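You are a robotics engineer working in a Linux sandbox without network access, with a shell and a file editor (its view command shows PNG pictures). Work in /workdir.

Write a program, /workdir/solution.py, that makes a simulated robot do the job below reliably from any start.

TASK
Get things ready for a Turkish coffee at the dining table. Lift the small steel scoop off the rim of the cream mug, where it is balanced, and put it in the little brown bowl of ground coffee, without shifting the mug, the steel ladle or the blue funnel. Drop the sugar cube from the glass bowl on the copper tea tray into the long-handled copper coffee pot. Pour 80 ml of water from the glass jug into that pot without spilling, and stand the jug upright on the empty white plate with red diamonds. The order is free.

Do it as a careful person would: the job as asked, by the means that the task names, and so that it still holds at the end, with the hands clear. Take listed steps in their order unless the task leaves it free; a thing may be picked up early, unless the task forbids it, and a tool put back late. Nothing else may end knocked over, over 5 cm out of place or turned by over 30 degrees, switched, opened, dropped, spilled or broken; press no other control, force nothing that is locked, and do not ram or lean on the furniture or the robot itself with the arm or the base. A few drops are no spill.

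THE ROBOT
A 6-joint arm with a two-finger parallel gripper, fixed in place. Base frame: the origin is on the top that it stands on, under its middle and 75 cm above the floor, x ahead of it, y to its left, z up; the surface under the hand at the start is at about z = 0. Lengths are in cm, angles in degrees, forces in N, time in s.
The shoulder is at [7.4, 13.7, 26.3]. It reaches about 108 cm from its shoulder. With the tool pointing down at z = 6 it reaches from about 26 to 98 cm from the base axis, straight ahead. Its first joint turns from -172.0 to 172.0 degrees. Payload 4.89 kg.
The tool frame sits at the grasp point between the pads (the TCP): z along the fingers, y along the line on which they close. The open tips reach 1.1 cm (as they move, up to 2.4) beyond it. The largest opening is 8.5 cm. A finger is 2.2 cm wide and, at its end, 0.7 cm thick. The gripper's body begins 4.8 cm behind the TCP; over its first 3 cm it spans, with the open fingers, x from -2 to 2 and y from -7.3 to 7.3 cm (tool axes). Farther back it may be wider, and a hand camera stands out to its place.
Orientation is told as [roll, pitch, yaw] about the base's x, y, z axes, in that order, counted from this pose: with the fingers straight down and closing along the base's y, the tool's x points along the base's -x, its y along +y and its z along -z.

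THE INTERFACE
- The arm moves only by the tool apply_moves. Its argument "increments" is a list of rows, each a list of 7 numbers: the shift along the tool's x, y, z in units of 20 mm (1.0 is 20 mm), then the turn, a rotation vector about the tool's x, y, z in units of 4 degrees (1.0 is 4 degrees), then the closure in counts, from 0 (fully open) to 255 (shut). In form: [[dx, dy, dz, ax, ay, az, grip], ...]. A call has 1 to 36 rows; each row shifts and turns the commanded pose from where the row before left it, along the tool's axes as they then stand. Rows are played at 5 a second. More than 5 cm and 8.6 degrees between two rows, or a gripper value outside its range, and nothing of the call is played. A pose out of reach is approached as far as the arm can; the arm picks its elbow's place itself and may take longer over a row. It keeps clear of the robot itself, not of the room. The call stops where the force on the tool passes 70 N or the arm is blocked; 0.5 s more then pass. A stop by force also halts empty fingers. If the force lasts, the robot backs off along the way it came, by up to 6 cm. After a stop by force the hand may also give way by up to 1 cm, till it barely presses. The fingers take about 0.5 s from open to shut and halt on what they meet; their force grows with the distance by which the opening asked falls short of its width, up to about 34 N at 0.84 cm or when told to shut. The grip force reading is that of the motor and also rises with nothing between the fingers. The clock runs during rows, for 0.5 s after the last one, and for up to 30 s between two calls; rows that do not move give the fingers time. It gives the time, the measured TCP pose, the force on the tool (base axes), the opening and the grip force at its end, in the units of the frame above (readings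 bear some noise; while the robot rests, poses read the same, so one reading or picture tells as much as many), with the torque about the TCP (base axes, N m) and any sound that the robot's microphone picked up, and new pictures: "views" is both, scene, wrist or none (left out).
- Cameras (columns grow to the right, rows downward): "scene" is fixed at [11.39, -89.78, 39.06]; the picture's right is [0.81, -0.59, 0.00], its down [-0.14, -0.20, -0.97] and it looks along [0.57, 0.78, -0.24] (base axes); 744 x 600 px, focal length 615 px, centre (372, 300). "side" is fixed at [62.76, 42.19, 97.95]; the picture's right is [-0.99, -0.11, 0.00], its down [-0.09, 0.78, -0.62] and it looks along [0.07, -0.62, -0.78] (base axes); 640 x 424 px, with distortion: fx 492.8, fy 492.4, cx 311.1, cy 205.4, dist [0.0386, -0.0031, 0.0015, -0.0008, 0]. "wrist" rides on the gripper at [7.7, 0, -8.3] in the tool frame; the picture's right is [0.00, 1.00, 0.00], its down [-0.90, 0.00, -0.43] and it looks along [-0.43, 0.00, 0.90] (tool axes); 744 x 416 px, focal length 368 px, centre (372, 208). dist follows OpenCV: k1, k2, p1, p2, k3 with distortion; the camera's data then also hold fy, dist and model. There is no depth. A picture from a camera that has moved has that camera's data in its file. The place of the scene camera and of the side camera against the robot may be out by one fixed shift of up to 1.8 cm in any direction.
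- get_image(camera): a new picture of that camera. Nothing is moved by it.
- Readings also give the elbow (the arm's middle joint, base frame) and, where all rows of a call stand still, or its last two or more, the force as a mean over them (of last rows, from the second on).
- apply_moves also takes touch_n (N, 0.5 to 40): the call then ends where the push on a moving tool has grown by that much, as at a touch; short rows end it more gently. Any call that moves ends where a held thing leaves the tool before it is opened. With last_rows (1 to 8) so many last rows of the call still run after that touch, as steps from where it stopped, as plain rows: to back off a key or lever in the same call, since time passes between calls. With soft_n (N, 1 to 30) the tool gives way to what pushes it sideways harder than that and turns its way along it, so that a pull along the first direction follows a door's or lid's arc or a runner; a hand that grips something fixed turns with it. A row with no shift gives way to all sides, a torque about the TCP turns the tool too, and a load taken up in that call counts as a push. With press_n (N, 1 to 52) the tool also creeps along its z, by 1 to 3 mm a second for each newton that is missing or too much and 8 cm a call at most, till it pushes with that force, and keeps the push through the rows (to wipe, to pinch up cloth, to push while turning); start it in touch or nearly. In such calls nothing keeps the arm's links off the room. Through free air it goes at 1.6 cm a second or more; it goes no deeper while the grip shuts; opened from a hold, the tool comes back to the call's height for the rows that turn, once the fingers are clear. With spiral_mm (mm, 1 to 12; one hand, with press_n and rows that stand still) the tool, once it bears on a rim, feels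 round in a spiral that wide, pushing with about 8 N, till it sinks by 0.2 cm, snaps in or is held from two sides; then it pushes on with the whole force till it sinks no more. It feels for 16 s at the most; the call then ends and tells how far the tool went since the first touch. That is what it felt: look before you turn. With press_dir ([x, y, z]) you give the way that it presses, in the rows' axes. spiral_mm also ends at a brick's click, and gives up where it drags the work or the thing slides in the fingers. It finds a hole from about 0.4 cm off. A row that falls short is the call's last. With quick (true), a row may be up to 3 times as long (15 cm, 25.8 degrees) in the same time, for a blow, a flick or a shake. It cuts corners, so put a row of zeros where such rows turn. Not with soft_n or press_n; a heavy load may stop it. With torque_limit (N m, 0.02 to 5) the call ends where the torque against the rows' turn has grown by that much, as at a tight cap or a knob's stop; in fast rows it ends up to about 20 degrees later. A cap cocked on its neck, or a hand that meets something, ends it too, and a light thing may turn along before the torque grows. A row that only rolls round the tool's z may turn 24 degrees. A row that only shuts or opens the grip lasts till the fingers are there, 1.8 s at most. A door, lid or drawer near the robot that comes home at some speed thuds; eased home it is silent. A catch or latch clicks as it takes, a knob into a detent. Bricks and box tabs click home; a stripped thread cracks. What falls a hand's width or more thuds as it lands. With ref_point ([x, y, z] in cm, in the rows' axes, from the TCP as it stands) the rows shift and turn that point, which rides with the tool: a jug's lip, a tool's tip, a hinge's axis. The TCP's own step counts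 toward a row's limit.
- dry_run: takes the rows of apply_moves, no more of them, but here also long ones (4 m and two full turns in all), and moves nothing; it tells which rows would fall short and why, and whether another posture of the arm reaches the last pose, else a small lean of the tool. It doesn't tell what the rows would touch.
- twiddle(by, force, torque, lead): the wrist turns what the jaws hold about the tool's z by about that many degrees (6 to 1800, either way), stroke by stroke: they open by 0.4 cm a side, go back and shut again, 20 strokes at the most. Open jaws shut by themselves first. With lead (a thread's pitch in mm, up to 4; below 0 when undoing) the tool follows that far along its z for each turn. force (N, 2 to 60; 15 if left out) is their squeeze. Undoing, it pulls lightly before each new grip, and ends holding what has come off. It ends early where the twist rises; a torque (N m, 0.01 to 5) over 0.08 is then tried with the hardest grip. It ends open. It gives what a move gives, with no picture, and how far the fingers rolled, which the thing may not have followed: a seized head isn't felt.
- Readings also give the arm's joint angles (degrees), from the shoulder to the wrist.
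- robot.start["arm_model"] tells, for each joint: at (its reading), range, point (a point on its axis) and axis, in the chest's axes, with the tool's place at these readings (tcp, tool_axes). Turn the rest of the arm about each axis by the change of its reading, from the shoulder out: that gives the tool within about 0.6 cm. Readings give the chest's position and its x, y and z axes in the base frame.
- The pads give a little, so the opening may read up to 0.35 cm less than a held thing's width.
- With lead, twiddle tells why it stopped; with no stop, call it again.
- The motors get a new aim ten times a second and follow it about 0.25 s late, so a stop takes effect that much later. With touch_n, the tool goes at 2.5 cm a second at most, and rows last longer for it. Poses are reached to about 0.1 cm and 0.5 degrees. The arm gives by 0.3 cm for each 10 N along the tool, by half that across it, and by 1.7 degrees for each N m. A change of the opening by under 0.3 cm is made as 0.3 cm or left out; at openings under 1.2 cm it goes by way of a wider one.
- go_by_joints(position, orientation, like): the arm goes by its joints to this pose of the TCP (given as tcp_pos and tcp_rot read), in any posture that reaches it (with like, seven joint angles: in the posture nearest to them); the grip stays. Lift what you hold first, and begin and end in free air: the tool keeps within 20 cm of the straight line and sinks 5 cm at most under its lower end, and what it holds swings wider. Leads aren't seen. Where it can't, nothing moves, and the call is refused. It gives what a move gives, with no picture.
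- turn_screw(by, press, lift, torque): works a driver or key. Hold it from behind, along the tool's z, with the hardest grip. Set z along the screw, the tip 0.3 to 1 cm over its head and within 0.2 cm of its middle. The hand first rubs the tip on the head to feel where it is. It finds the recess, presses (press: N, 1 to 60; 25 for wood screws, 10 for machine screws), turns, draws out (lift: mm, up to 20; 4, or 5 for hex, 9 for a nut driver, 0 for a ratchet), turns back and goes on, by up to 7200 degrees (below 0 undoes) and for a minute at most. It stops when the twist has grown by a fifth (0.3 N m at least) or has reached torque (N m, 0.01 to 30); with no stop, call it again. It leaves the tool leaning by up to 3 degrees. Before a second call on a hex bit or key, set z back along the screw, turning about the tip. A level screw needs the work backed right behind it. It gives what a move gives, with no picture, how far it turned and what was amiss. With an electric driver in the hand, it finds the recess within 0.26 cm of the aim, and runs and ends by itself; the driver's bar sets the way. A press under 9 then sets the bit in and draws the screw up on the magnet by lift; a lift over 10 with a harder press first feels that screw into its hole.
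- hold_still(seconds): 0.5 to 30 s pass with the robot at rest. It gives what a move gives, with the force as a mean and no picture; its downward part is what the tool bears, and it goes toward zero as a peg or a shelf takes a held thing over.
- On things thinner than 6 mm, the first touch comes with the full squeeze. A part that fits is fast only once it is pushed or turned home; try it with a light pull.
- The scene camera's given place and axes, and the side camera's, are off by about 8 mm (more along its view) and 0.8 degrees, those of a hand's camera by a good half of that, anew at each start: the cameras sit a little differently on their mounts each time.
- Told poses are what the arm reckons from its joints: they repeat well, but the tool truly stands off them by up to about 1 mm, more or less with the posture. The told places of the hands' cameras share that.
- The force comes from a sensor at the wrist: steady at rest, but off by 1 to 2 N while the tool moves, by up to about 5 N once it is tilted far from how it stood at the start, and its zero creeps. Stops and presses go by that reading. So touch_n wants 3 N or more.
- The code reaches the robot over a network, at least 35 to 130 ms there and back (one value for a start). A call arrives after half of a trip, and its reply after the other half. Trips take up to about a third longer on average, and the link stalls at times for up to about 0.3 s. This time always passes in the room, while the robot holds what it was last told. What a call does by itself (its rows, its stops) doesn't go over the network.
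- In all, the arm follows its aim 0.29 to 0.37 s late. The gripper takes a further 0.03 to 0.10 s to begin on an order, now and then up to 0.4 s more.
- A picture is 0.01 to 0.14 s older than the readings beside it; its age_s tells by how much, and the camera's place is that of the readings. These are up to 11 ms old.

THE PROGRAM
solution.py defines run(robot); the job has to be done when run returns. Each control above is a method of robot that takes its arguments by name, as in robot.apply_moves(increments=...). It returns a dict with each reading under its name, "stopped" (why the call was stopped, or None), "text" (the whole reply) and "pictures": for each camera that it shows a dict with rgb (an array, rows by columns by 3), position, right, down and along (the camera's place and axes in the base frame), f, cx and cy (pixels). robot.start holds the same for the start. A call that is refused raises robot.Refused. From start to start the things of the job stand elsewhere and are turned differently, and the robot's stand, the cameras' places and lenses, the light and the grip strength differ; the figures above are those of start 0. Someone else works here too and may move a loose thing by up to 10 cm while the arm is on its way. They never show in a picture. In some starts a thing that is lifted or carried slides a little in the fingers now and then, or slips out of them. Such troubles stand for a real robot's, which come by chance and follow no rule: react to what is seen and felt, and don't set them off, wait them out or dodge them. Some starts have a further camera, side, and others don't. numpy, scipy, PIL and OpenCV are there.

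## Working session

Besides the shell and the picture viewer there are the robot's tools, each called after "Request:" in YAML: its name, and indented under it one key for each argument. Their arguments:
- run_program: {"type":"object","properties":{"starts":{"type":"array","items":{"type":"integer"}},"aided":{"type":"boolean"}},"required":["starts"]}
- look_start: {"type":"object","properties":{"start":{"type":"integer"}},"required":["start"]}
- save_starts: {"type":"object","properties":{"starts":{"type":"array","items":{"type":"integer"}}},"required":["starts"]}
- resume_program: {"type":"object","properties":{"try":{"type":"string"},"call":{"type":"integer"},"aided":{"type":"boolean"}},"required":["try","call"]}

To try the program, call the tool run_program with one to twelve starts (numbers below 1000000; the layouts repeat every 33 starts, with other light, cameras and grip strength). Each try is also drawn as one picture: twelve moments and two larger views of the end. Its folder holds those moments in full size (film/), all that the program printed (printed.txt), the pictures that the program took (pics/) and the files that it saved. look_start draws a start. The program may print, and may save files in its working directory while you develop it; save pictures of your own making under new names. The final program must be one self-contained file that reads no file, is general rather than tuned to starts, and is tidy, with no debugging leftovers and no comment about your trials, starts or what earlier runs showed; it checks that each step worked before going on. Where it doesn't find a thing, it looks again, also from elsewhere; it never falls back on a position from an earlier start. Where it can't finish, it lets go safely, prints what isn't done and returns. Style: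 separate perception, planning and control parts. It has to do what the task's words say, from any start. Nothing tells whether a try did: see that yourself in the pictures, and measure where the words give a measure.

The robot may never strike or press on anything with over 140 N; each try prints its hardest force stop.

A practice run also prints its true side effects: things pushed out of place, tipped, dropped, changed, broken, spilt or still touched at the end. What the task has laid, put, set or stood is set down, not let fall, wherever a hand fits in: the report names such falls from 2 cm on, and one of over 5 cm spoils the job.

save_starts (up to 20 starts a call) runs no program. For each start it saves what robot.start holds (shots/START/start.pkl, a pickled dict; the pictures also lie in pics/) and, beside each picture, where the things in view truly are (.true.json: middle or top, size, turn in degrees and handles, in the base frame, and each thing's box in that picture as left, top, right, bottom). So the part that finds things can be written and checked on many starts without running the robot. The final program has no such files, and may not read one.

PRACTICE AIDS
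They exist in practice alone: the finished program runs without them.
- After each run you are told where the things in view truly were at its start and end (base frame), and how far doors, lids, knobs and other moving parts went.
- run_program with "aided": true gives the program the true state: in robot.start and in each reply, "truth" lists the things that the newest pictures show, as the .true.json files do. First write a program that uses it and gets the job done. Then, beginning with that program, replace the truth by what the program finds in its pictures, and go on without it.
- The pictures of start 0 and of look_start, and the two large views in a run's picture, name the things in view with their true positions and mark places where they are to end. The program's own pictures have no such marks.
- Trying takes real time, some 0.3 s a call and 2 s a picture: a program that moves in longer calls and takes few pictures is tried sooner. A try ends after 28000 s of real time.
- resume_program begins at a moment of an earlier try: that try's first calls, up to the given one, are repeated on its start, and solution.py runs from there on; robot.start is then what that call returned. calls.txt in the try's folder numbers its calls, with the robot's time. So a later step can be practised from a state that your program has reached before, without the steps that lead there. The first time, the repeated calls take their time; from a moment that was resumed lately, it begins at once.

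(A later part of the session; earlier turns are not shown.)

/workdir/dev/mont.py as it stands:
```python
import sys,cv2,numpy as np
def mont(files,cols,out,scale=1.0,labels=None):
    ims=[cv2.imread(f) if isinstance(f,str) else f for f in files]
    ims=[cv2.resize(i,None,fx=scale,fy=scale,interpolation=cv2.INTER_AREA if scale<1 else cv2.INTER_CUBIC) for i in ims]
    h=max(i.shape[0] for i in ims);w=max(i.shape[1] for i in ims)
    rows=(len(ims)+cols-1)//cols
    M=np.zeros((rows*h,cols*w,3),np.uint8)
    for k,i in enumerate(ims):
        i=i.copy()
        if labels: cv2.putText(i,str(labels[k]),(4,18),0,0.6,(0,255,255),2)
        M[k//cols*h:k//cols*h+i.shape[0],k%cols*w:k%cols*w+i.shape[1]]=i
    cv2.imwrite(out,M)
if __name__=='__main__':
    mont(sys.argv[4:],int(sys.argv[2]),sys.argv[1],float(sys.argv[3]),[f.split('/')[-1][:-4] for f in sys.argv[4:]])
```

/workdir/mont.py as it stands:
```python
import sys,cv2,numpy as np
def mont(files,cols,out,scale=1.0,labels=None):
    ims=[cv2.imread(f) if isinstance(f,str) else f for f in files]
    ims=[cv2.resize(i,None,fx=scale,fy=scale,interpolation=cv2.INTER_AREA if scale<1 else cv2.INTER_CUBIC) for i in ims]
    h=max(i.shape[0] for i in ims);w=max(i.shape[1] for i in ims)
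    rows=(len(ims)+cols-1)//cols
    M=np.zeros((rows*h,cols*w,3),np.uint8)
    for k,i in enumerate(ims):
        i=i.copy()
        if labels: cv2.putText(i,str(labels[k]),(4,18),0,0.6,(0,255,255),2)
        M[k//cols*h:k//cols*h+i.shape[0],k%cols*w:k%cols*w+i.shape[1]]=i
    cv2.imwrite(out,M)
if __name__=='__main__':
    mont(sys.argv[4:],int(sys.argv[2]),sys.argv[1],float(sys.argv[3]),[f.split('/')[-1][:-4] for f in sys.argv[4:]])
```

Request:
run_program:
  starts: [0]
  aided: true

```text
start 0: the program ran to its end; ended at 207 s after 136 calls; force stops 0; side effects: spilled 19 ml or g; something was spilt; picture: runs/007_start0/film.png
truly, at the start (base frame, cm): ladle middle [111.0, -27.0, 4.8], turned 90.0 degrees; funnel middle [122.0, -26.0, 6.7], turned 90.0 degrees; mug middle [101.0, -27.8, 5.2], turned -90.0 degrees; coffee scoop middle [101.0, -24.3, 9.9], turned 90.0 degrees; ground coffee bowl middle [81.3, -27.4, 1.5], turned 71.0 degrees; sugar cube middle [46.1, -39.4, 1.5], turned 4.0 degrees; copper coffee pot middle [71.5, -43.0, 5.3], turned 180.0 degrees; glass jug middle [81.9, -1.9, 8.5], turned 66.0 degrees; meze plate middle [51.9, -2.2, 1.3], turned -111.0 degrees
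truly, at the end (base frame, cm): ladle middle [111.0, -27.0, 4.8], turned 90.0 degrees; funnel middle [122.0, -26.0, 6.7], turned 90.0 degrees; mug middle [101.0, -27.8, 5.2], turned -90.0 degrees; coffee scoop middle [101.0, -24.3, 9.9], turned 90.0 degrees; ground coffee bowl middle [81.3, -27.4, 1.5], turned 71.0 degrees; sugar cube middle [46.1, -39.4, 1.5], turned 4.0 degrees; copper coffee pot middle [71.5, -43.0, 5.3], turned 180.0 degrees; glass jug middle [81.7, -2.0, 8.5], turned 65.0 degrees; meze plate middle [51.9, -2.2, 1.3], turned -111.0 degrees; tea glass middle [53.0, -26.0, 5.6], turned 0.0 degrees; tea saucer middle [53.0, -26.0, 1.5], turned 0.0 degrees
, 24.83] [4.0, -0.2, -70.1] [-0.52, -0.21, -8.04] 0.39 0.48 32.1 [[68.1, -10.9, 19.8], -34.0, 3, [10.9, 28.7]]
tilt20 138.1 [68.65, -8.51, 26.19] [23.9, 0.3, -70.0] [0.34, -0.59, -8.74] 0.15 0.48 32.6 [[68.7, -10.6, 20.6], -36.0, 23, [9.3, 31.8]]
tilt40 142.1 [67.09, -9.09, 26.92] [43.8, -0.2, -70.2] [-0.06, -0.77, -6.62] 0.3 0.48 31.8 [[69.0, -10.6, 21.4], -42.0, 43, [9.1, 33.7]]
tilt55 145.9 [65.85, -9.54, 27.15] [58.6, 0.1, -70.1] [-0.35, -1.3, -7.52] 0.35 0.48 31.5 [[69.0, -10.5, 22.1], -48.0, 57, [10.0, 34.2]]
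tilt62 149.6 [65.25, -9.73, 27.15] [65.9, 0.0, -69.9] [-0.32, -1.52, -6.8] 0.5 0.48 31.7 [[69.0, -10.5, 22.5], -52.0, 65, [10.8, 34.3]]
tilt66 153.3 [64.87, -9.86, 27.1] [70.1, 0.1, -70.1] [-0.22, -1.68, -7.08] 0.5 0.44 32.3 [[68.9, -10.5, 22.7], -55.0, 69, [11.3, 34.1]]
   t65 155.9 [64.93, -9.83, 27.11] [69.0, -0.1, -70.1] [-0.22, -2.69, -7.32] 0.43 0.48 31.7 []
   t65 157.5 [64.93, -9.83, 27.11] [69.0, -0.1, -70.1] [-0.24, -2.71, -7.32] 0.45 0.48 31.6 []
   t64 159.9 [65.05, -9.82, 27.16] [67.9, -0.1, -70.0] [-0.91, -2.03, -6.92] 0.46 0.48 32.0 []
   t64 161.5 [65.05, -9.82, 27.16] [67.9, -0.1, -70.0] [-0.89, -2.05, -6.92] 0.47 0.48 31.5 []
   t63 163.9 [65.12, -9.76, 27.11] [67.2, 0.0, -70.0] [-0.64, -2.24, -6.51] 0.49 0.48 32.1 []
   t63 165.5 [65.12, -9.76, 27.11] [67.2, 0.0, -70.0] [-0.63, -2.22, -6.5] 0.52 0.48 31.5 []
   t64 167.9 [65.08, -9.82, 27.12] [68.0, -0.2, -70.0] [-1.12, -2.22, -6.4] 0.53 0.48 32.2 []
   t64 169.5 [65.08, -9.82, 27.12] [68.0, -0.2, -70.0] [-1.13, -2.23, -6.42] 0.52 0.48 31.3 []
   t65 171.9 [64.97, -9.81, 27.12] [69.1, -0.1, -70.0] [-0.92, -1.85, -6.78] 0.48 0.44 31.8 []
   t65 173.5 [64.97, -9.81, 27.12] [69.1, -0.1, -70.0] [-0.92, -1.87, -6.78] 0.48 0.48 32.3 []
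   t64 175.9 [65.04, -9.8, 27.12] [67.9, 0.0, -69.9] [-0.94, -1.72, -7.1] 0.46 0.48 31.6 []
   t64 177.5 [65.04, -9.8, 27.13] [67.9, 0.0, -69.9] [-0.91, -1.73, -7.09] 0.45 0.48 31.8 []
   t63 179.9 [65.15, -9.83, 27.13] [67.3, 0.1, -69.9] [-0.52, -1.94, -7.35] 0.42 0.48 31.8 []
   t63 181.5 [65.15, -9.83, 27.13] [67.3, 0.1, -69.9] [-0.51, -1.96, -7.34] 0.42 0.48 31.8 []
back 187.7 [69.74, -8.1, 24.84] [3.8, -0.1, -69.9] [-0.21, -0.58, -7.25] 0.36 0.48 31.6 [[68.0, -10.9, 19.8], -34.0, 3, [10.9, 28.7]]
down 201.4 [78.77, -0.75, 13.61] [2.1, -0.4, 28.8] [-5.31, 2.11, 11.9] 0.66 0.48 31.7 [[81.8, -2.1, 8.6], 65.0, 1, [0.0, 17.3]]
left 207.3 [79.1, -1.63, 26.62] [3.9, -0.1, 28.8] [1.21, -0.57, 0.02] 0.17 3.47 0.1 [[81.7, -2.0, 8.5], 65.0, 0, [0.0, 17.0]]
```

```bash
cd /workdir; head -32 $(ls -d runs/* | tail -1)/printed.txt | cut -c1-200
```

```text
===== K
open 10.7 [83.87, 2.46, 12.79] [-0.1, 0.2, -24.0] [0.05, -0.5, 0.19] 0.06 8.51 0.1 [[81.9, -1.9, 8.5], 66.0, 0, [0.0, 17.0]]
shut 13.9 [83.87, 2.47, 12.96] [0.5, 0.0, -24.0] [-1.03, 1.13, 3.44] 0.32 6.99 32.3 [[82.0, -1.8, 8.6], 66.0, 1, [-0.1, 17.3]]
up 17.2 [83.83, 2.48, 14.27] [0.2, 0.1, -24.0] [-0.02, -0.17, -8.7] 0.57 6.99 31.5 [[81.9, -1.8, 9.9], 66.0, 1, [1.2, 18.6]]
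turned 28.9 [72.81, -6.71, 24.82] [0.1, 0.0, -70.2] [0.41, -0.31, -8.41] 0.54 6.99 31.0 [[68.4, -8.3, 20.5], 20.0, 2, [11.7, 29.2]]
tilt20 32.9 [71.43, -7.2, 27.12] [19.8, 0.0, -70.0] [-0.56, -0.05, -8.13] 0.4 6.99 32.0 [[68.7, -8.2, 21.4], 20.0, 18, [10.8, 32.1]]
tilt40 37.2 [69.47, -7.94, 28.8] [40.1, -0.1, -70.0] [-0.28, -1.86, -7.65] 0.19 6.72 33.4 [[68.5, -8.2, 22.1], 20.0, 35, [10.4, 33.8]]
tilt55 41.1 [67.7, -8.59, 29.53] [55.1, 0.0, -69.9] [-0.08, -1.62, -7.35] 0.19 6.72 33.9 [[68.4, -8.2, 22.8], 20.0, 50, [11.1, 34.5]]
tilt62 44.8 [66.79, -8.95, 29.69] [61.8, 0.1, -70.1] [-0.32, -1.82, -7.09] 0.31 6.72 33.7 [[68.2, -8.3, 23.1], 20.0, 57, [11.7, 34.6]]
tilt66 48.5 [66.3, -9.12, 29.78] [65.8, -0.1, -70.1] [0.03, -2.4, -7.1] 0.36 6.72 33.9 [[68.2, -8.4, 23.3], 20.0, 61, [12.1, 34.5]]
   t65 51.2 [66.39, -9.07, 29.74] [65.1, -0.1, -70.1] [-0.17, -1.85, -7.32] 0.32 6.72 34.4 []
   t65 52.7 [66.39, -9.07, 29.74] [65.1, -0.1, -70.1] [-0.17, -1.84, -7.3] 0.35 6.72 34.0 []
   t64 55.2 [66.57, -9.04, 29.78] [64.0, 0.1, -70.1] [-0.17, -1.88, -7.27] 0.28 6.72 33.9 []
   t64 56.7 [66.57, -9.04, 29.78] [64.0, 0.1, -70.1] [-0.19, -1.89, -7.24] 0.28 6.72 34.0 []
   t63 59.2 [66.65, -9.0, 29.69] [63.0, -0.1, -70.0] [-0.48, -1.85, -6.74] 0.33 6.72 34.1 []
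   t63 60.7 [66.65, -8.99, 29.69] [63.0, -0.1, -70.0] [-0.5, -1.83, -6.72] 0.33 6.72 33.8 []
   t64 63.2 [66.59, -9.0, 29.71] [64.0, -0.1, -70.0] [-0.88, -2.2, -6.07] 0.37 6.72 33.6 []
   t64 64.7 [66.59, -9.0, 29.71] [64.0, -0.1, -70.0] [-1.03, -2.28, -6.22] 0.38 6.72 34.1 []
   t65 67.2 [66.46, -9.06, 29.74] [65.0, 0.0, -70.1] [-1.08, -1.52, -6.6] 0.37 6.72 33.9 []
   t65 68.7 [66.46, -9.06, 29.74] [65.0, 0.0, -70.1] [-1.06, -1.53, -6.6] 0.37 6.72 33.7 []
   t64 71.2 [66.56, -9.04, 29.69] [63.9, 0.1, -70.1] [-0.62, -1.62, -6.77] 0.34 6.72 34.0 []
   t64 72.7 [66.56, -9.04, 29.69] [63.9, 0.1, -70.1] [-0.62, -1.65, -6.78] 0.34 6.72 34.1 []
   t63 75.2 [66.67, -8.94, 29.73] [63.1, -0.2, -70.1] [-0.53, -1.98, -6.88] 0.34 6.72 34.0 []
   t63 76.7 [66.67, -8.94, 29.73] [63.1, -0.2, -70.1] [-0.53, -1.97, -6.88] 0.34 6.72 34.3 []
back 84.4 [72.78, -6.66, 24.71] [-0.1, 0.0, -70.0] [-0.02, -0.55, -7.82] 0.64 6.72 33.7 [[67.9, -8.4, 20.0], 20.0, 6, [10.7, 29.4]]
down 99.2 [83.95, 2.49, 13.34] [-0.6, 0.2, -24.2] [-0.39, 1.89, 6.3] 0.39 6.72 33.8 [[81.7, -2.2, 8.7], 66.0, 6, [-0.7, 18.1]]
left 104.7 [83.87, 2.43, 26.71] [-0.1, 0.1, -24.1] [-0.75, -0.73, -0.55] 0.16 8.51 0.0 [[81.8, -2.2, 8.5], 65.0, 0, [0.0, 17.0]]
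===== E
open 116.0 [78.56, -0.73, 12.83] [4.2, 0.0, 29.0] [-0.19, -0.5, 0.57] 0.09 3.47 0.0 [[81.8, -2.2, 8.5], 65.0, 0, [0.0, 17.0]]
shut 119.2 [78.62, -0.78, 12.81] [2.9, 0.0, 29.0] [1.32, -2.25, 0.62] 0.71 0.6 32.8 [[81.8, -2.2, 8.5], 65.0, 0, [0.0, 17.1]]
up 122.5 [78.56, -0.74, 14.29] [4.2, 0.2, 29.0] [-0.17, 0.36, -8.26] 0.23 0.48 31.9 [[81.6, -2.0, 9.9], 65.0, 3, [1.0, 18.8]]
turned 134.2 [69.8, -8.09, 24.83] [4.0, -0.2, -70.1] [-0.52, -0.21, -8.04] 0.39 0.48 32.1 [[68.1, -10.9, 19.8], -34.0, 3, [10.9, 28.7]]
```

```bash
cd /workdir; R=runs/007_start0; python3 mont.py v/a.png 3 0.85 $(ls $R/pics/*wrist.png | tail -6) $(ls $R/pics/*scene.png | tail -2)
```

```text
(no output)
```

View /workdir/v/a.png

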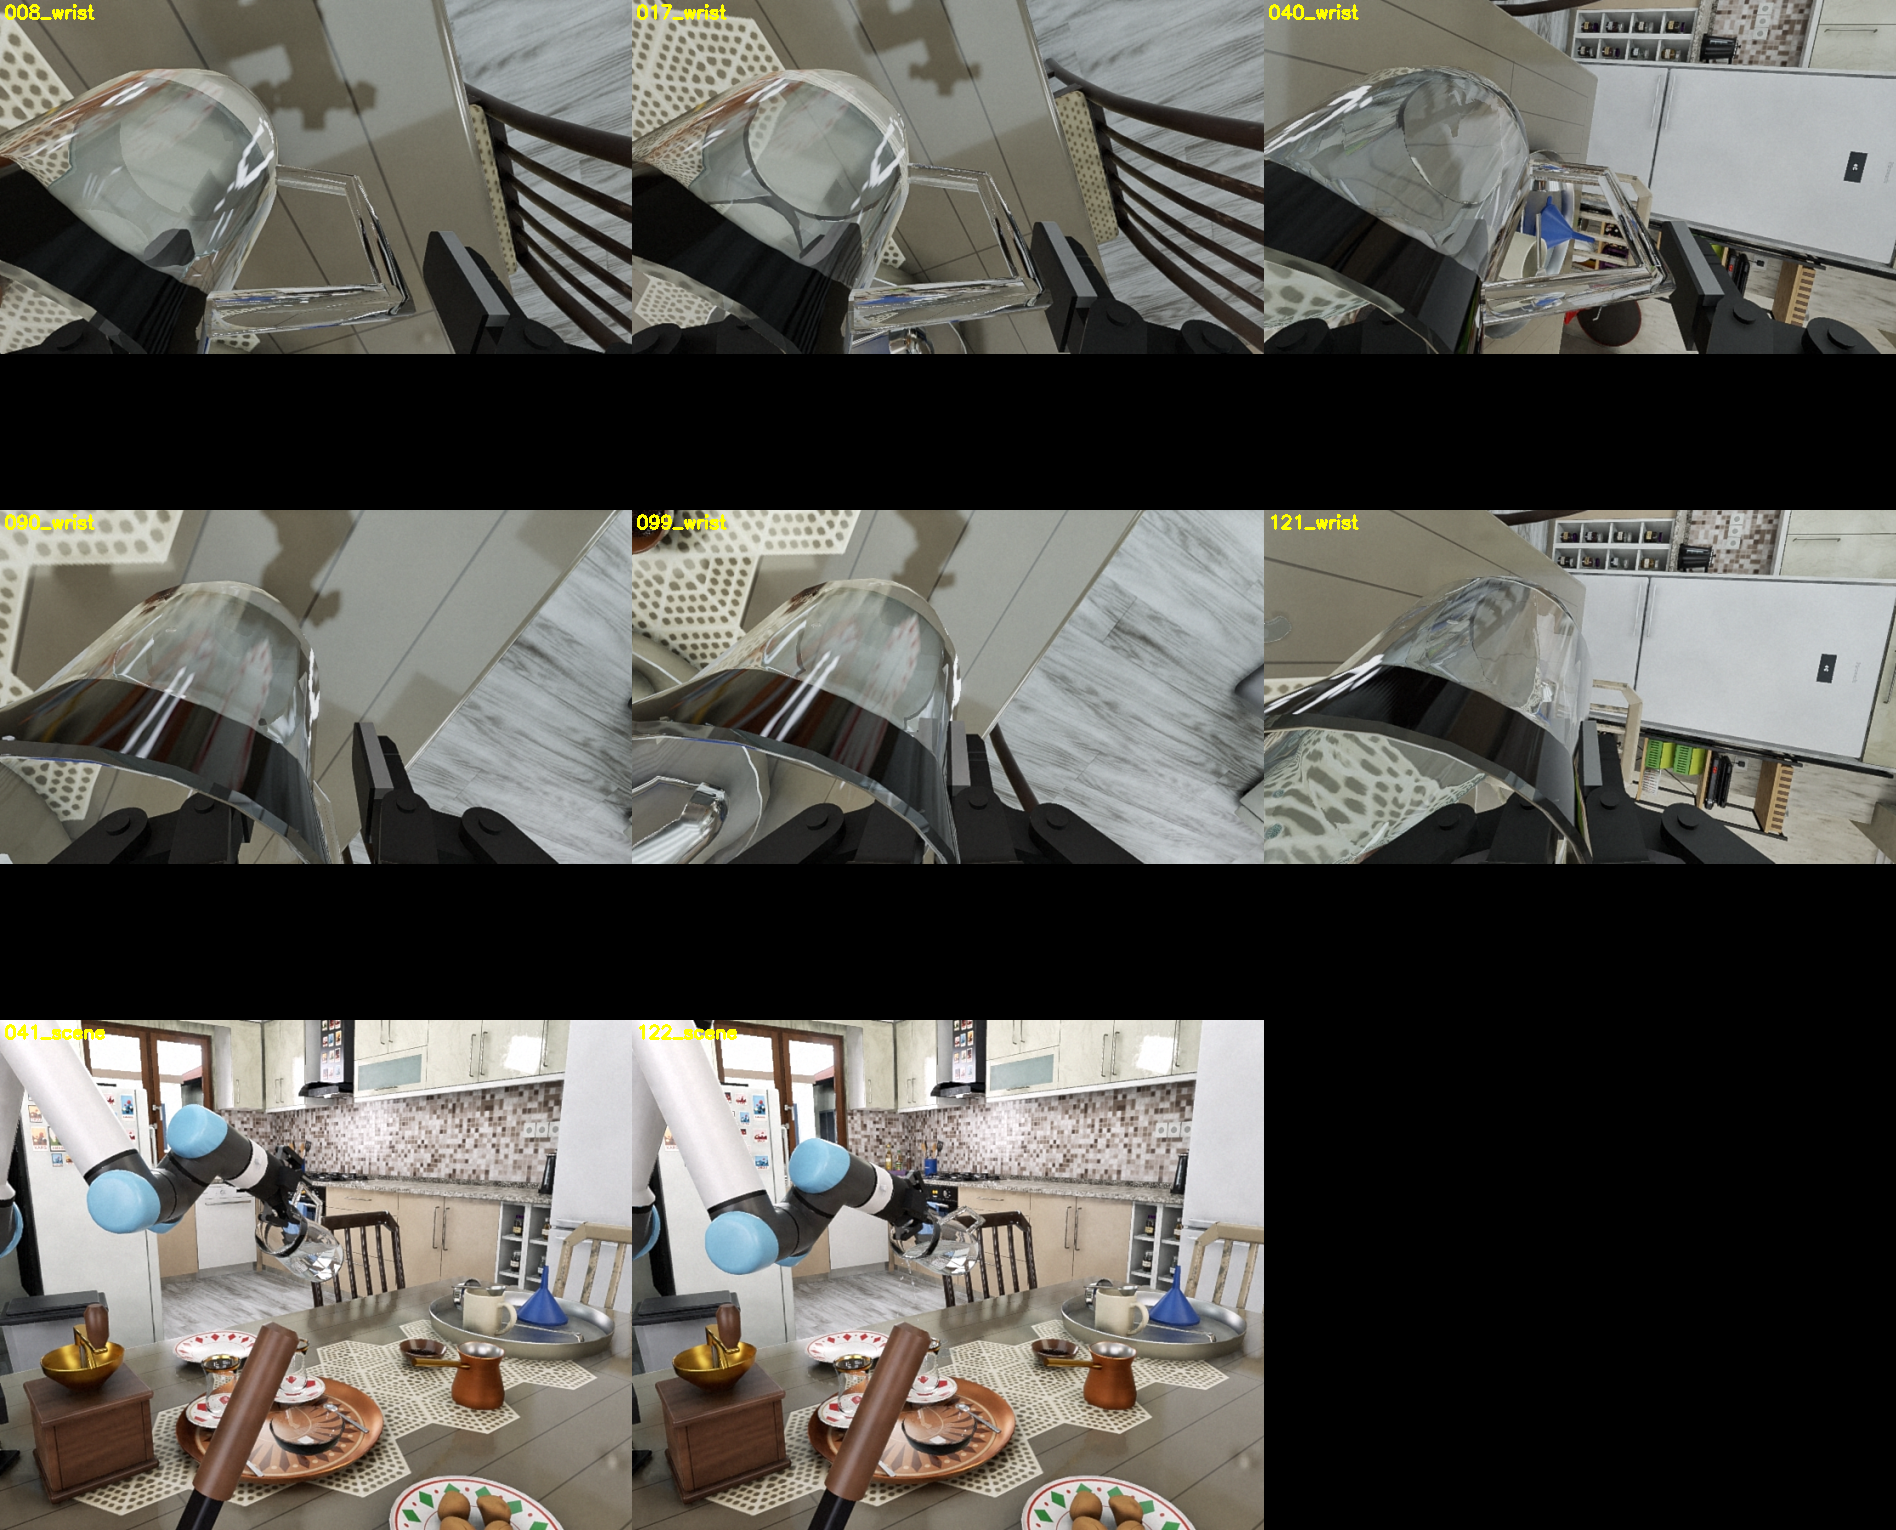

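```bash
mkdir -p /workdir/src; cd /workdir; df -h . | tail -1; cat > src/10_head.py <<'E'
"""Gets things ready for a Turkish coffee: sugar and water into the pot, jug onto the plate, scoop into the bowl.

Parts: geometry, perception (pictures -> places), planning (places -> arm paths), control (paths -> robot calls)
and the job itself. Lengths are in cm, angles in degrees, forces in N, volumes in ml.
"""
from dataclasses import dataclass

import cv2
import numpy as np
from scipy.ndimage import map_coordinates
from scipy.optimize import least_squares, minimize
from scipy.spatial.transform import Rotation


class Trouble(Exception):
    """A step could not be done as planned."""


# ======================================================================================================================
# Geometry
# ======================================================================================================================

UP = np.array([0.0, 0.0, 1.0])
TOOL_DOWN = np.diag([-1.0, 1.0, -1.0])


def unit(v):
    v = np.asarray(v, float)
    return v / np.linalg.norm(v)


def heading(deg):
    """Level unit vector(s) at this compass angle."""
    a = np.radians(deg)
    return np.stack([np.cos(a), np.sin(a), np.zeros_like(a)], -1)


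def bearing(v):
    return float(np.degrees(np.arctan2(v[1], v[0])))


def wrap(deg, period=360.0):
    return (deg + period / 2) % period - period / 2


def at_height(p, z):
    return np.array([p[0], p[1], z], float)


def apart(a, b):
    """Level distance."""
    return float(np.hypot(a[0] - b[0], a[1] - b[1]))


def turn(axis, deg):
    return cv2.Rodrigues(unit(axis) * np.radians(deg))[0]


def turn_between(a, b):
    """Rotation vector in degrees, in the axes of a, that takes orientation a to b."""
    return np.degrees(Rotation.from_matrix(a.T @ b).as_rotvec())


def tool_axes(z, y):
    """The orientation with the fingers along z, closing as nearly as possible along y."""
    z = unit(z)
    y = unit(y - z * np.dot(y, z))
    return np.column_stack([np.cross(y, z), y, z])


def eased(count):
    """Fractions of a way, from rest to rest."""
    return (1 - np.cos(np.pi * np.arange(1, count + 1) / count)) / 2


@dataclass
class Pose:
    p: np.ndarray
    R: np.ndarray

    def world(self, local):
        return self.p + np.asarray(local, float) @ self.R.T

    def local(self, world):
        return (np.asarray(world, float) - self.p) @ self.R

    def shifted(self, by):
        return Pose(self.p + by, self.R)

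    def then(self, other):
        return Pose(self.world(other.p), self.R @ other.R)

    def inverse(self):
        return Pose(-self.p @ self.R, self.R.T)
E
cat > src/40_kin.py <<'E'


# ======================================================================================================================
# Planning
# ======================================================================================================================

CAMERA_IN_TOOL = Pose(np.array([7.7, 0.0, -8.3]),
                      np.column_stack([[0, 1, 0], unit([-0.902, 0, -0.431]), unit([-0.431, 0, 0.902])]))


class Kinematics:
    """The six-joint arm in its elbow-up posture."""

    def __init__(self, start):
        model, chest = start["arm_model"], np.array(start["chest position"])
        point, axis = np.array(model["point"]) + chest, np.array(model["axis"])
        self.base = point[0]
        self.offset = (point[5] - point[0]) @ axis[1]
        self.upper = np.linalg.norm(np.cross(point[3] - point[1], axis[1]))
        self.fore = np.linalg.norm(np.cross(point[4] - point[3], axis[1]))
        self.wrist = (point[5] - point[6]) @ axis[5]
        self.hand = (model["tcp"] + chest - point[5]) @ axis[6]
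        self.limits = np.array(model["range"])[[0, 1, 3, 4, 5, 6]] + [4.0, -4.0]
        self.limits[2, 0] = 12.0                      # short of the stretched elbow
        self.limits[4] = 15.0, 165.0                  # short of the wrist's singular postures

    def joints(self, pose, strict=True):
        """Joint angles for a tool pose, or None if it is out of reach."""
        x, z = pose.R[:, 0], pose.R[:, 2]
        centre = pose.p - self.hand * z - self.base
        span = np.hypot(centre[0], centre[1])
        if span < self.offset + 5:
            return None
        q1 = np.arctan2(centre[1], centre[0]) - np.arcsin(self.offset / span)
        out, side = np.array([np.cos(q1), np.sin(q1), 0]), np.array([-np.sin(q1), np.cos(q1), 0])
        link = unit(np.cross(side, z))
        far, high = (centre + self.wrist * link) @ out, centre[2] + self.wrist * link[2]
        bend = (far ** 2 + high ** 2 - self.upper ** 2 - self.fore ** 2) / (2 * self.upper * self.fore)
        if strict and abs(bend) > 1:
            return None
        q3 = np.arccos(np.clip(bend, -1, 1))
        q2 = np.arctan2(far, high) - np.arctan2(self.fore * np.sin(q3), self.upper + self.fore * np.cos(q3))
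        q4 = q2 + q3 - np.arctan2(link[2], -link @ out)
        q = np.degrees([q1, q2, q3, q4, np.arccos(side @ z), np.arctan2(np.cross(link, x) @ z, link @ x)])
        q[3] = wrap(q[3] - 100) + 100
        if strict and (np.any(q < self.limits[:, 0]) or np.any(q > self.limits[:, 1])):
            return None
        return q

    def chain(self, q):
        """Elbow, first wrist joint, the side of the arm's plane, the wrist link's direction and the tool pose."""
        out, side = heading(q[0]), heading(q[0] + 90)
        a, b, c = np.radians([q[1], q[1] + q[2], q[1] + q[2] - q[3]])
        elbow = self.base + self.upper * (np.sin(a) * out + np.cos(a) * UP)
        wrist = elbow + self.fore * (np.sin(b) * out + np.cos(b) * UP) + self.offset * side
        link = np.sin(c) * UP - np.cos(c) * out
        z = turn(link, q[4]) @ side
        x = turn(z, q[5]) @ link
        tool = Pose(wrist - self.wrist * link + self.hand * z, np.column_stack([x, np.cross(z, x), z]))
        return elbow, wrist, side, link, tool

    def pose(self, q):
        return self.chain(q)[-1]

    def arm_balls(self, q):
        """Balls (x, y, z, radius) that cover the forearm and the wrist."""
        elbow, wrist, side, link, tool = self.chain(q)
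        end, centre, z = wrist - self.offset * side, wrist - self.wrist * link, tool.R[:, 2]
        points = [np.linspace(elbow, end, 9), np.linspace(end - 1.5 * side, wrist, 4),
                  np.linspace(wrist + 1.5 * link, centre, 4), np.linspace(centre - 1.5 * z, centre + 10 * z, 4)]
        return np.column_stack([np.vstack(points), np.full(21, 4.8)])
E
cat > dev/tmp_arm.py <<'E'


def between(a, b, t):
    return Pose(a.p + (b.p - a.p) * t, a.R @ cv2.Rodrigues(np.radians(turn_between(a.R, b.R)) * t)[0])
def sampled(way, step=4.5, swing=8.0):
    probe = [way(t) for t in np.linspace(0, 1, 13)]
    need = max(max(np.linalg.norm(b.p - a.p) / step, np.linalg.norm(turn_between(a.R, b.R)) / swing) for a, b in zip(probe, probe[1:]))
    return [way(t) for t in eased(int(need * 12 * np.pi / 2) + 1)]
def look_poses(kin, eye, target, pixels=((0, -35), (-110, -50), (110, -50))):
    ray = unit(target - eye); out = []
    for k, (u, v) in enumerate(pixels):
        aim = tool_axes([u, v, 368], np.array([0, 1.0, 0]))
        for roll in range(0, 360, 15):
            R = tool_axes(ray, heading(roll) + 1e-3 * UP) @ aim.T
            pose = Pose(eye, R).then(CAMERA_IN_TOOL.inverse()); q = kin.joints(pose)
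            if q is not None: out.append((40 * (k > 0) + 3 * max(0, 40 - q[2]), q))
    return out
class Arm:
    def __init__(s, robot):
        s.r = robot; s.last = robot.start; s.grip = 0; s.kin = Kinematics(robot.start); s.aim = s.pose
    @property
    def pose(s): return Pose(np.array(s.last['tcp_pos']), Rotation.from_euler('xyz', s.last['tcp_rot'], degrees=True).as_matrix() @ TOOL_DOWN)
    @property
    def q(s): return s.kin.joints(s.aim, False)
    def follow(s, poses, **kw):
        for i in range(0, len(poses), 36):
            part = poses[i:i + 36]
            rows = [[*map(float, a.local(b.p) / 2), *map(float, turn_between(a.R, b.R) / 4), s.grip] for a, b in zip([s.aim] + part, part)]
            s.last = s.r.apply_moves(increments=rows, views='none', **kw); s.aim = part[-1]
            if s.last['stopped']: print('STOP', s.last['stopped']); s.aim = s.pose; break
            if np.linalg.norm(s.pose.p - s.aim.p) > 1: print('SHORT', s.aim.p, s.last['text']); raise SystemExit
    def go(s, q, **kw):
        q0 = s.q; s.follow(sampled(lambda t: s.kin.pose(q0 + (q - q0) * t), **kw))
    def line(s, pose, step=4.5, swing=8, **kw):
        a = s.aim; s.follow(sampled(lambda t: between(a, pose, t), step, swing), **kw)
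    def set_grip(s, g, n=1):
        s.grip = g; s.follow([s.aim] * n)
    def pic(s, tag='', cam='wrist'):
        print('PIC', tag, cam, s.last['t']); return s.r.get_image(camera=cam)
    def look(s, eye, target, tag='', **kw):
        c = look_poses(s.kin, np.array(eye, float), np.array(target, float), **kw)
        if not c: print('no view', tag); return
        s.go(min(c, key=lambda c: c[0] + abs(c[1] - s.q).max())[1]); return s.pic(tag)
def things(rep): return {x['name']: x for x in rep['truth']}
E
cat > dev/d1.py <<'E'
def run(robot):
    a = Arm(robot); T = things(robot.start); k = a.kin
    for az in (-45, 0, 45):
        cam = Pose(k.base * [1, 1, 0] + 66 * heading(az) + 66 * UP, tool_axes(-UP, heading(az + 180 - 20)))
        q = k.joints(cam.then(CAMERA_IN_TOOL.inverse())); a.go(q); T.update(things(a.pic(f'survey{az}')))
    rng = np.random.default_rng(int(abs(robot.start['tcp_pos'][0]) * 100)); n = lambda: np.r_[rng.normal(0, 0.6, 2), 0]
    def two(name, C, z, off):
        C = C + n(); inward = unit(at_height(k.base - C, 0))
        a.look(at_height(C, z), C, name + '_top'); a.look(at_height(C, z - 2) + off * inward, C, name + '_side')
    t = T['meze plate']; C = np.array(t['centre']) + n(); a.look(at_height(C, 42) + 8 * unit(at_height(k.base - C, 0)), C, 'plate_top')
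    t = T['glass jug']; two('jug', at_height(np.array(t['centre']) - 2.58 * heading(t['yaw']), 15), 42, 12)
    two('scoop', np.array(T['coffee scoop']['centre']), 34, 10)
    t = T['copper coffee pot']; two('pot', at_height(np.array(t['centre']) - 5.55 * heading(t['yaw']), 8.3), 34, 8)
    C = np.array(T['ground coffee bowl']['centre']) + n(); a.look(at_height(C, 34), C, 'bowl_top')
    two('cube', np.array(T['sugar cube']['centre']), 32, 8)
E
cat src/10_head.py src/40_kin.py dev/tmp_arm.py dev/d1.py > solution.py
python3 - <<'E'
import pickle,numpy as np,sys
sys.path.insert(0,'.')
import solution as S
st=pickle.load(open('shots/0/start.pkl','rb')); k=S.Kinematics(st)
class R: start=st
a=S.Arm(R); print(a.q, k.pose(a.q).p, k.pose(a.q).R.round(3))
for az in (-45,0,45):
    cam = S.Pose(k.base * [1, 1, 0] + 66 * S.heading(az) + 66 * S.UP, S.tool_axes(-S.UP, S.heading(az + 160)))
    print(k.joints(cam.then(S.CAMERA_IN_TOOL.inverse()),False), cam.R.round(2)[:,1])
E
```

```text
/dev/vda        252G  1.7G   80G   3% /
[ -5.79090429  -5.70354142 106.63542833 101.04146642  90.08939984
  -5.79090251] [51.42  8.82 36.96] [[-1.     0.     0.002]
 [-0.     1.    -0.002]
 [-0.002 -0.002 -1.   ]]
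[ -54.48638422    4.7175384    79.22885213  109.11076725   94.51207533
 -170.49397472] [-0.42  0.91  0.  ]
[  -9.48638422    4.7175384    79.22885213  109.11076725   94.51207533
 -170.49397472] [-0.94  0.34  0.  ]
[  35.51361578    4.7175384    79.22885213  109.11076725   94.51207533
 -170.49397472] [-0.91 -0.42  0.  ]
```

Request:
run_program:
  starts: [1,5,9,23,27,29]
  aided: true

```text
start 1: the program ran to its end; ended at 45 s after 26 calls; force stops 0; side effects: none; picture: runs/008_start1/film.png
truly, at the start (base frame, cm): ladle middle [111.0, -27.0, 4.8], turned 90.0 degrees; funnel middle [122.0, -26.0, 6.7], turned 90.0 degrees; mug middle [101.0, -27.8, 5.2], turned -90.0 degrees; coffee scoop middle [101.0, -24.3, 9.9], turned 90.0 degrees; ground coffee bowl middle [77.5, -26.6, 1.5], turned -158.0 degrees; sugar cube middle [46.1, -39.4, 1.5], turned 4.0 degrees; copper coffee pot middle [71.5, -43.0, 5.3], turned 180.0 degrees; glass jug middle [78.8, -10.0, 8.5], turned 17.0 degrees; meze plate middle [39.9, 2.8, 1.3], turned -110.0 degrees
truly, at the end (base frame, cm): ladle middle [111.0, -27.0, 4.8], turned 90.0 degrees; funnel middle [122.0, -26.0, 6.7], turned 90.0 degrees; mug middle [101.0, -27.8, 5.2], turned -90.0 degrees; coffee scoop middle [101.0, -24.3, 9.9], turned 90.0 degrees; ground coffee bowl middle [77.5, -26.6, 1.5], turned -158.0 degrees; sugar cube middle [46.1, -39.4, 1.5], turned 4.0 degrees; copper coffee pot middle [71.5, -43.0, 5.3], turned 180.0 degrees; glass jug middle [78.8, -10.0, 8.5], turned 17.0 degrees; meze plate middle [39.9, 2.8, 1.3], turned -110.0 degrees; tea glass middle [41.0, -26.0, 5.6], turned 0.0 degrees; tea glass middle [53.0, -26.0, 5.6], turned 0.0 degrees; tea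 tray middle [47.0, -32.0, 1.0], turned 0.0 degrees; tea saucer middle [41.0, -26.0, 1.5], turned 0.0 degrees; sugar bowl middle [47.0, -38.5, 2.0], turned 0.0 degrees; tea saucer middle [53.0, -26.0, 1.5], turned 0.0 degrees; tea spoon middle [38.5, -36.1, 0.6], turned 90.0 degrees
truly, parts that move: coffee mill crank turns from 0 (shut) to 360 (open) degrees: -0 at the start, -0 to -0 on the way, -0 at the end
PIC survey-45 wrist 5.7
PIC survey0 wrist 10.1
PIC survey45 wrist 14.4
PIC plate_top wrist 19.2
PIC jug_top wrist 23.5
PIC jug_side wrist 26.1
PIC scoop_top wrist 30.5
PIC scoop_side wrist 33.0
PIC pot_top wrist 36.0
PIC pot_side wrist 37.9
PIC bowl_top wrist 40.2
PIC cube_top wrist 43.2
PIC cube_side wrist 45.0

start 5: the program ran to its end; ended at 45 s after 26 calls; force stops 0; side effects: none; picture: runs/008_start5/film.png
truly, at the start (base frame, cm): ladle middle [111.0, -27.0, 4.8], turned 90.0 degrees; funnel middle [122.0, -26.0, 6.7], turned 90.0 degrees; mug middle [99.9, -25.2, 5.2], turned 86.0 degrees; coffee scoop middle [99.7, -28.7, 9.9], turned -94.0 degrees; ground coffee bowl middle [80.7, -16.4, 1.5], turned 24.0 degrees; sugar cube middle [46.1, -39.4, 1.5], turned 4.0 degrees; copper coffee pot middle [71.5, -43.0, 5.3], turned 180.0 degrees; glass jug middle [86.1, 8.5, 8.5], turned 4.0 degrees; meze plate middle [58.6, 2.8, 1.3], turned -161.0 degrees; coffee mill crank middle [23.5, -31.0, 19.3], turned to -0.0 degrees (shut 0.0, open 360.0); tea glass middle [41.0, -26.0, 5.6], turned 0.0 degrees; tea glass middle [53.0, -26.0, 5.6], turned 0.0 degrees; sugar bowl middle [47.0, -38.5, 2.0], turned 0.0 degrees; tea spoon middle [38.5, -36.1, 0.6], turned 90.0 degrees; tea tray middle [47.0, -32.0, 1.0], turned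 0.0 degrees; tea saucer middle [41.0, -26.0, 1.5], turned 0.0 degrees
truly, at the end (base frame, cm): ladle middle [111.0, -27.0, 4.8], turned 90.0 degrees; funnel middle [122.0, -26.0, 6.7], turned 90.0 degrees; mug middle [99.9, -25.2, 5.2], turned 86.0 degrees; coffee scoop middle [99.7, -28.7, 9.9], turned -94.0 degrees; ground coffee bowl middle [80.7, -16.4, 1.5], turned 24.0 degrees; sugar cube middle [46.1, -39.4, 1.5], turned 4.0 degrees; copper coffee pot middle [71.5, -43.0, 5.3], turned 180.0 degrees; glass jug middle [86.1, 8.5, 8.5], turned 4.0 degrees; meze plate middle [58.6, 2.8, 1.3], turned -161.0 degrees; tea glass middle [41.0, -26.0, 5.6], turned 0.0 degrees; tea glass middle [53.0, -26.0, 5.6], turned 0.0 degrees; sugar bowl middle [47.0, -38.5, 2.0], turned 0.0 degrees; tea tray middle [47.0, -32.0, 1.0], turned 0.0 degrees; tea saucer middle [41.0, -26.0, 1.5], turned 0.0 degrees; tea spoon middle [38.5, -36.1, 0.6], turned 90.0 degrees; coffee mill crank middle [23.5, -31.0, 19.3], turned to -0.0 degrees (shut 0.0, open 360.0)
truly, parts that move: coffee mill crank turns from 0 (shut) to 360 (open) degrees: -0 at the start, -0 to -0 on the way, -0 at the end
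PIC survey-45 wrist 5.6
PIC survey0 wrist 10.0
PIC survey45 wrist 14.5
PIC plate_top wrist 18.9
PIC jug_top wrist 22.0
PIC jug_side wrist 24.6
PIC scoop_top wrist 29.1
PIC scoop_side wrist 31.7
PIC pot_top wrist 34.4
PIC pot_side wrist 36.2
PIC bowl_top wrist 38.9
PIC cube_top wrist 43.0
PIC cube_side wrist 44.8

start 9: the program ran to its end; ended at 45 s after 26 calls; force stops 0; side effects: none; picture: runs/008_start9/film.png
truly, at the start (base frame, cm): ladle middle [111.0, -27.0, 4.8], turned 90.0 degrees; funnel middle [122.0, -26.0, 6.7], turned 90.0 degrees; mug middle [101.0, -27.8, 5.2], turned -90.0 degrees; coffee scoop middle [101.0, -24.3, 9.9], turned 90.0 degrees; ground coffee bowl middle [85.8, -15.5, 1.5], turned 25.0 degrees; sugar cube middle [46.1, -39.4, 1.5], turned 4.0 degrees; copper coffee pot middle [71.5, -43.0, 5.3], turned 180.0 degrees; glass jug middle [69.8, -23.0, 8.5], turned -79.0 degrees; meze plate middle [64.7, 5.6, 1.3], turned 176.0 degrees; coffee mill crank middle [23.5, -31.0, 19.3], turned to -0.0 degrees (shut 0.0, open 360.0); sugar bowl middle [47.0, -38.5, 2.0], turned 0.0 degrees; tea glass middle [41.0, -26.0, 5.6], turned 0.0 degrees; tea spoon middle [38.5, -36.1, 0.6], turned 90.0 degrees; tea glass middle [53.0, -26.0, 5.6], turned 0.0 degrees; tea tray middle [47.0, -32.0, 1.0], turned 0.0 degrees; tea saucer middle [41.0, -26.0, 1.5], turned 0.0 degrees
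truly, at the end (base frame, cm): ladle middle [111.0, -27.0, 4.8], turned 90.0 degrees; funnel middle [122.0, -26.0, 6.7], turned 90.0 degrees; mug middle [101.0, -27.8, 5.2], turned -90.0 degrees; coffee scoop middle [101.0, -24.3, 9.9], turned 90.0 degrees; ground coffee bowl middle [85.8, -15.5, 1.5], turned 25.0 degrees; sugar cube middle [46.1, -39.4, 1.5], turned 4.0 degrees; copper coffee pot middle [71.5, -43.0, 5.3], turned 180.0 degrees; glass jug middle [69.8, -23.0, 8.5], turned -79.0 degrees; meze plate middle [64.7, 5.6, 1.3], turned 176.0 degrees; tea glass middle [41.0, -26.0, 5.6], turned 0.0 degrees; tea glass middle [53.0, -26.0, 5.6], turned 0.0 degrees; tea tray middle [47.0, -32.0, 1.0], turned 0.0 degrees; sugar bowl middle [47.0, -38.5, 2.0], turned 0.0 degrees; tea saucer middle [41.0, -26.0, 1.5], turned 0.0 degrees; tea spoon middle [38.5, -36.1, 0.6], turned 90.0 degrees; tea saucer middle [53.0, -26.0, 1.5], turned 0.0 degrees
truly, parts that move: coffee mill crank turns from 0 (shut) to 360 (open) degrees: -0 at the start, -0 to -0 on the way, -0 at the end
PIC survey-45 wrist 5.5
PIC survey0 wrist 10.0
PIC survey45 wrist 14.4
PIC plate_top wrist 18.6
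PIC jug_top wrist 21.5
PIC jug_side wrist 24.1
PIC scoop_top wrist 28.4
PIC scoop_side wrist 31.0
PIC pot_top wrist 34.0
PIC pot_side wrist 35.9
PIC bowl_top wrist 38.7
PIC cube_top wrist 42.8
PIC cube_side wrist 44.6

start 23: the program ran to its end; ended at 46 s after 26 calls; force stops 0; side effects: none; picture: runs/008_start23/film.png
truly, at the start (base frame, cm): ladle middle [22.6, -31.1, 4.8], turned -45.0 degrees; funnel middle [15.6, -39.6, 6.7], turned -45.0 degrees; mug middle [33.0, -24.2, 5.2], turned 131.0 degrees; coffee scoop middle [35.3, -26.8, 9.9], turned -50.0 degrees; ground coffee bowl middle [60.0, -32.1, 1.5], turned 69.0 degrees; sugar cube middle [59.7, 23.6, 1.5], turned -131.0 degrees; copper coffee pot middle [39.3, 8.2, 5.3], turned 45.0 degrees; glass jug middle [67.6, -15.0, 8.5], turned 5.0 degrees; meze plate middle [90.5, -2.5, 1.3], turned 97.0 degrees; tea glass middle [64.3, 9.2, 5.6], turned -135.0 degrees
truly, at the end (base frame, cm): ladle middle [22.6, -31.1, 4.8], turned -45.0 degrees; funnel middle [15.6, -39.6, 6.7], turned -45.0 degrees; mug middle [33.0, -24.2, 5.2], turned 131.0 degrees; coffee scoop middle [35.3, -26.8, 9.9], turned -50.0 degrees; ground coffee bowl middle [60.0, -32.1, 1.5], turned 69.0 degrees; sugar cube middle [59.7, 23.6, 1.5], turned -131.0 degrees; copper coffee pot middle [39.3, 8.2, 5.3], turned 45.0 degrees; glass jug middle [67.6, -15.0, 8.5], turned 5.0 degrees; meze plate middle [90.5, -2.5, 1.3], turned 97.0 degrees; sugar bowl middle [59.7, 22.3, 2.0], turned -135.0 degrees; tea glass middle [72.8, 17.7, 5.6], turned -135.0 degrees; tea glass middle [64.3, 9.2, 5.6], turned -135.0 degrees; tea tray middle [64.3, 17.7, 1.0], turned -135.0 degrees; tea spoon middle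 [67.5, 26.6, 0.6], turned -45.0 degrees; tea spoon middle [55.4, 14.6, 0.6], turned -45.0 degrees; tea saucer middle [72.8, 17.7, 1.5], turned -135.0 degrees
truly, parts that move: nutcracker lever turns from 0 (shut) to 60 (open) degrees: -0 at the start, -0 to -0 on the way, -0 at the end; coffee mill crank turns from 0 (shut) to 360 (open) degrees: -0 at the start, -0 to -0 on the way, -0 at the end
PIC survey-45 wrist 5.6
PIC survey0 wrist 10.0
PIC survey45 wrist 14.4
PIC plate_top wrist 19.8
PIC jug_top wrist 22.3
PIC jug_side wrist 24.7
PIC scoop_top wrist 27.5
PIC scoop_side wrist 29.9
PIC pot_top wrist 33.0
PIC pot_side wrist 34.7
PIC bowl_top wrist 38.9
PIC cube_top wrist 43.9
PIC cube_side wrist 46.2

start 27: the program ran to its end; ended at 45 s after 26 calls; force stops 0; side effects: none; picture: runs/008_start27/film.png
truly, at the start (base frame, cm): ladle middle [22.6, -31.1, 4.8], turned -45.0 degrees; funnel middle [15.6, -39.6, 6.7], turned -45.0 degrees; mug middle [29.1, -23.5, 5.2], turned 135.0 degrees; coffee scoop middle [31.6, -25.9, 9.9], turned -45.0 degrees; ground coffee bowl middle [54.5, -18.4, 1.5], turned -69.0 degrees; sugar cube middle [59.7, 23.6, 1.5], turned -131.0 degrees; copper coffee pot middle [39.3, 8.2, 5.3], turned 45.0 degrees; glass jug middle [74.0, -30.0, 8.5], turned -130.0 degrees; meze plate middle [98.2, 0.8, 1.3], turned -10.0 degrees; round baking tray middle [21.9, -31.8, 1.8], turned -135.0 degrees
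truly, at the end (base frame, cm): ladle middle [22.6, -31.1, 4.8], turned -45.0 degrees; funnel middle [15.6, -39.6, 6.7], turned -45.0 degrees; mug middle [29.1, -23.5, 5.2], turned 135.0 degrees; coffee scoop middle [31.6, -25.9, 9.9], turned -45.0 degrees; ground coffee bowl middle [54.5, -18.4, 1.5], turned -69.0 degrees; sugar cube middle [59.7, 23.6, 1.5], turned -131.0 degrees; copper coffee pot middle [39.3, 8.2, 5.3], turned 45.0 degrees; glass jug middle [74.0, -30.0, 8.5], turned -130.0 degrees; meze plate middle [98.2, 0.8, 1.3], turned -10.0 degrees; sugar bowl middle [59.7, 22.3, 2.0], turned -135.0 degrees; tea glass middle [64.3, 9.2, 5.6], turned -135.0 degrees; tea glass middle [72.8, 17.7, 5.6], turned -135.0 degrees; tea tray middle [64.3, 17.7, 1.0], turned -135.0 degrees; tea spoon middle [55.4, 14.6, 0.6], turned -45.0 degrees; tea spoon middle [67.5, 26.6, 0.6], turned -45.0 degrees; tea saucer middle [64.3, 9.2, 1.5], turned -135.0 degrees
truly, parts that move: nutcracker lever turns from 0 (shut) to 60 (open) degrees: -0 at the start, -0 to -0 on the way, -0 at the end; coffee mill crank turns from 0 (shut) to 360 (open) degrees: -0 at the start, -0 to -0 on the way, -0 at the end
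PIC survey-45 wrist 5.5
PIC survey0 wrist 9.8
PIC survey45 wrist 14.2
PIC plate_top wrist 19.9
PIC jug_top wrist 23.0
PIC jug_side wrist 25.4
PIC scoop_top wrist 28.9
PIC scoop_side wrist 31.0
PIC pot_top wrist 33.9
PIC pot_side wrist 35.7
PIC bowl_top wrist 38.8
PIC cube_top wrist 42.9
PIC cube_side wrist 45.1

start 29: the program ran to its end; ended at 47 s after 27 calls; force stops 0; side effects: none; picture: runs/008_start29/film.png
truly, at the start (base frame, cm): ladle middle [29.7, -24.0, 4.8], turned -45.0 degrees; funnel middle [22.6, -32.5, 6.7], turned -45.0 degrees; mug middle [35.2, -15.0, 5.2], turned -48.0 degrees; coffee scoop middle [32.9, -12.4, 9.9], turned 132.0 degrees; ground coffee bowl middle [45.8, -4.0, 1.5], turned 8.0 degrees; sugar cube middle [66.8, 30.6, 1.5], turned -131.0 degrees; copper coffee pot middle [46.3, 15.2, 5.3], turned 45.0 degrees; glass jug middle [63.2, -14.2, 8.5], turned -135.0 degrees; meze plate middle [102.3, 13.5, 1.3], turned 63.0 degrees; walnut middle [45.4, 42.6, 2.6], turned -45.0 degrees; walnut middle [45.4, 46.5, 2.6], turned -135.0 degrees; walnut middle [49.3, 42.6, 2.6], turned 45.0 degrees; walnut middle [49.3, 46.5, 2.6], turned 135.0 degrees; meze plate middle [47.4, 44.6, 1.3], turned -135.0 degrees
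truly, at the end (base frame, cm): ladle middle [29.7, -24.0, 4.8], turned -45.0 degrees; funnel middle [22.6, -32.5, 6.7], turned -45.0 degrees; mug middle [35.2, -15.0, 5.2], turned -48.0 degrees; coffee scoop middle [32.9, -12.4, 9.9], turned 132.0 degrees; ground coffee bowl middle [45.8, -4.0, 1.5], turned 8.0 degrees; sugar cube middle [66.8, 30.6, 1.5], turned -131.0 degrees; copper coffee pot middle [46.3, 15.2, 5.3], turned 45.0 degrees; glass jug middle [63.2, -14.2, 8.5], turned -135.0 degrees; meze plate middle [102.3, 13.5, 1.3], turned 63.0 degrees; sugar bowl middle [66.8, 29.4, 2.0], turned -135.0 degrees; tea spoon middle [62.5, 21.6, 0.6], turned -45.0 degrees; walnut middle [49.3, 42.6, 2.6], turned 45.0 degrees; tea tray middle [71.4, 24.8, 1.0], turned -135.0 degrees; tea spoon middle [74.5, 33.7, 0.6], turned -45.0 degrees; walnut middle [49.3, 46.5, 2.6], turned 135.0 degrees; tea glass middle [71.4, 16.3, 5.6], turned -135.0 degrees
truly, parts that move: coffee mill crank turns from 0 (shut) to 360 (open) degrees: -0 at the start, -0 to -0 on the way, -0 at the end
PIC survey-45 wrist 8.9
PIC survey0 wrist 13.3
PIC survey45 wrist 17.6
PIC plate_top wrist 22.9
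PIC jug_top wrist 26.3
PIC jug_side wrist 28.8
PIC scoop_top wrist 31.6
PIC scoop_side wrist 34.3
PIC pot_top wrist 37.2
PIC pot_side wrist 39.0
PIC bowl_top wrist 40.9
PIC cube_top wrist 44.9
PIC cube_side wrist 46.6
```

```bash
cd /workdir; ls -ld --time-style=full-iso runs/*; R=$(ls -d runs/*start9 | tail -1);  python3 mont.py v/a.png 3 0.8 $(ls $R/pics/*wrist.png | tail -n +2 | head -12)
```

```text
drwxr-xr-x 4 agent agent 4096 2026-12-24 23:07:51.486296654 +0000 runs/003_start0
drwxr-xr-x 4 agent agent 4096 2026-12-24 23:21:48.834259049 +0000 runs/004_start0
drwxr-xr-x 4 agent agent 4096 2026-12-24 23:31:58.786231657 +0000 runs/005_start0
drwxr-xr-x 4 agent agent 4096 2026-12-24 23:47:15.578190485 +0000 runs/006_start0
drwxr-xr-x 4 agent agent 4096 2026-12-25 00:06:26.090138817 +0000 runs/007_start0
drwxr-xr-x 4 agent agent 4096 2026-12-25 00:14:38.478116704 +0000 runs/008_start1
drwxr-xr-x 4 agent agent 4096 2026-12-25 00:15:56.818113186 +0000 runs/008_start23
drwxr-xr-x 4 agent agent 4096 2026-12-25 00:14:35.790116825 +0000 runs/008_start27
drwxr-xr-x 4 agent agent 4096 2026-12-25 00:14:50.798116151 +0000 runs/008_start29
drwxr-xr-x 4 agent agent 4096 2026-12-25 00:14:43.950116458 +0000 runs/008_start5
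drwxr-xr-x 4 agent agent 4096 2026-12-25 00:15:53.974113314 +0000 runs/008_start9
```

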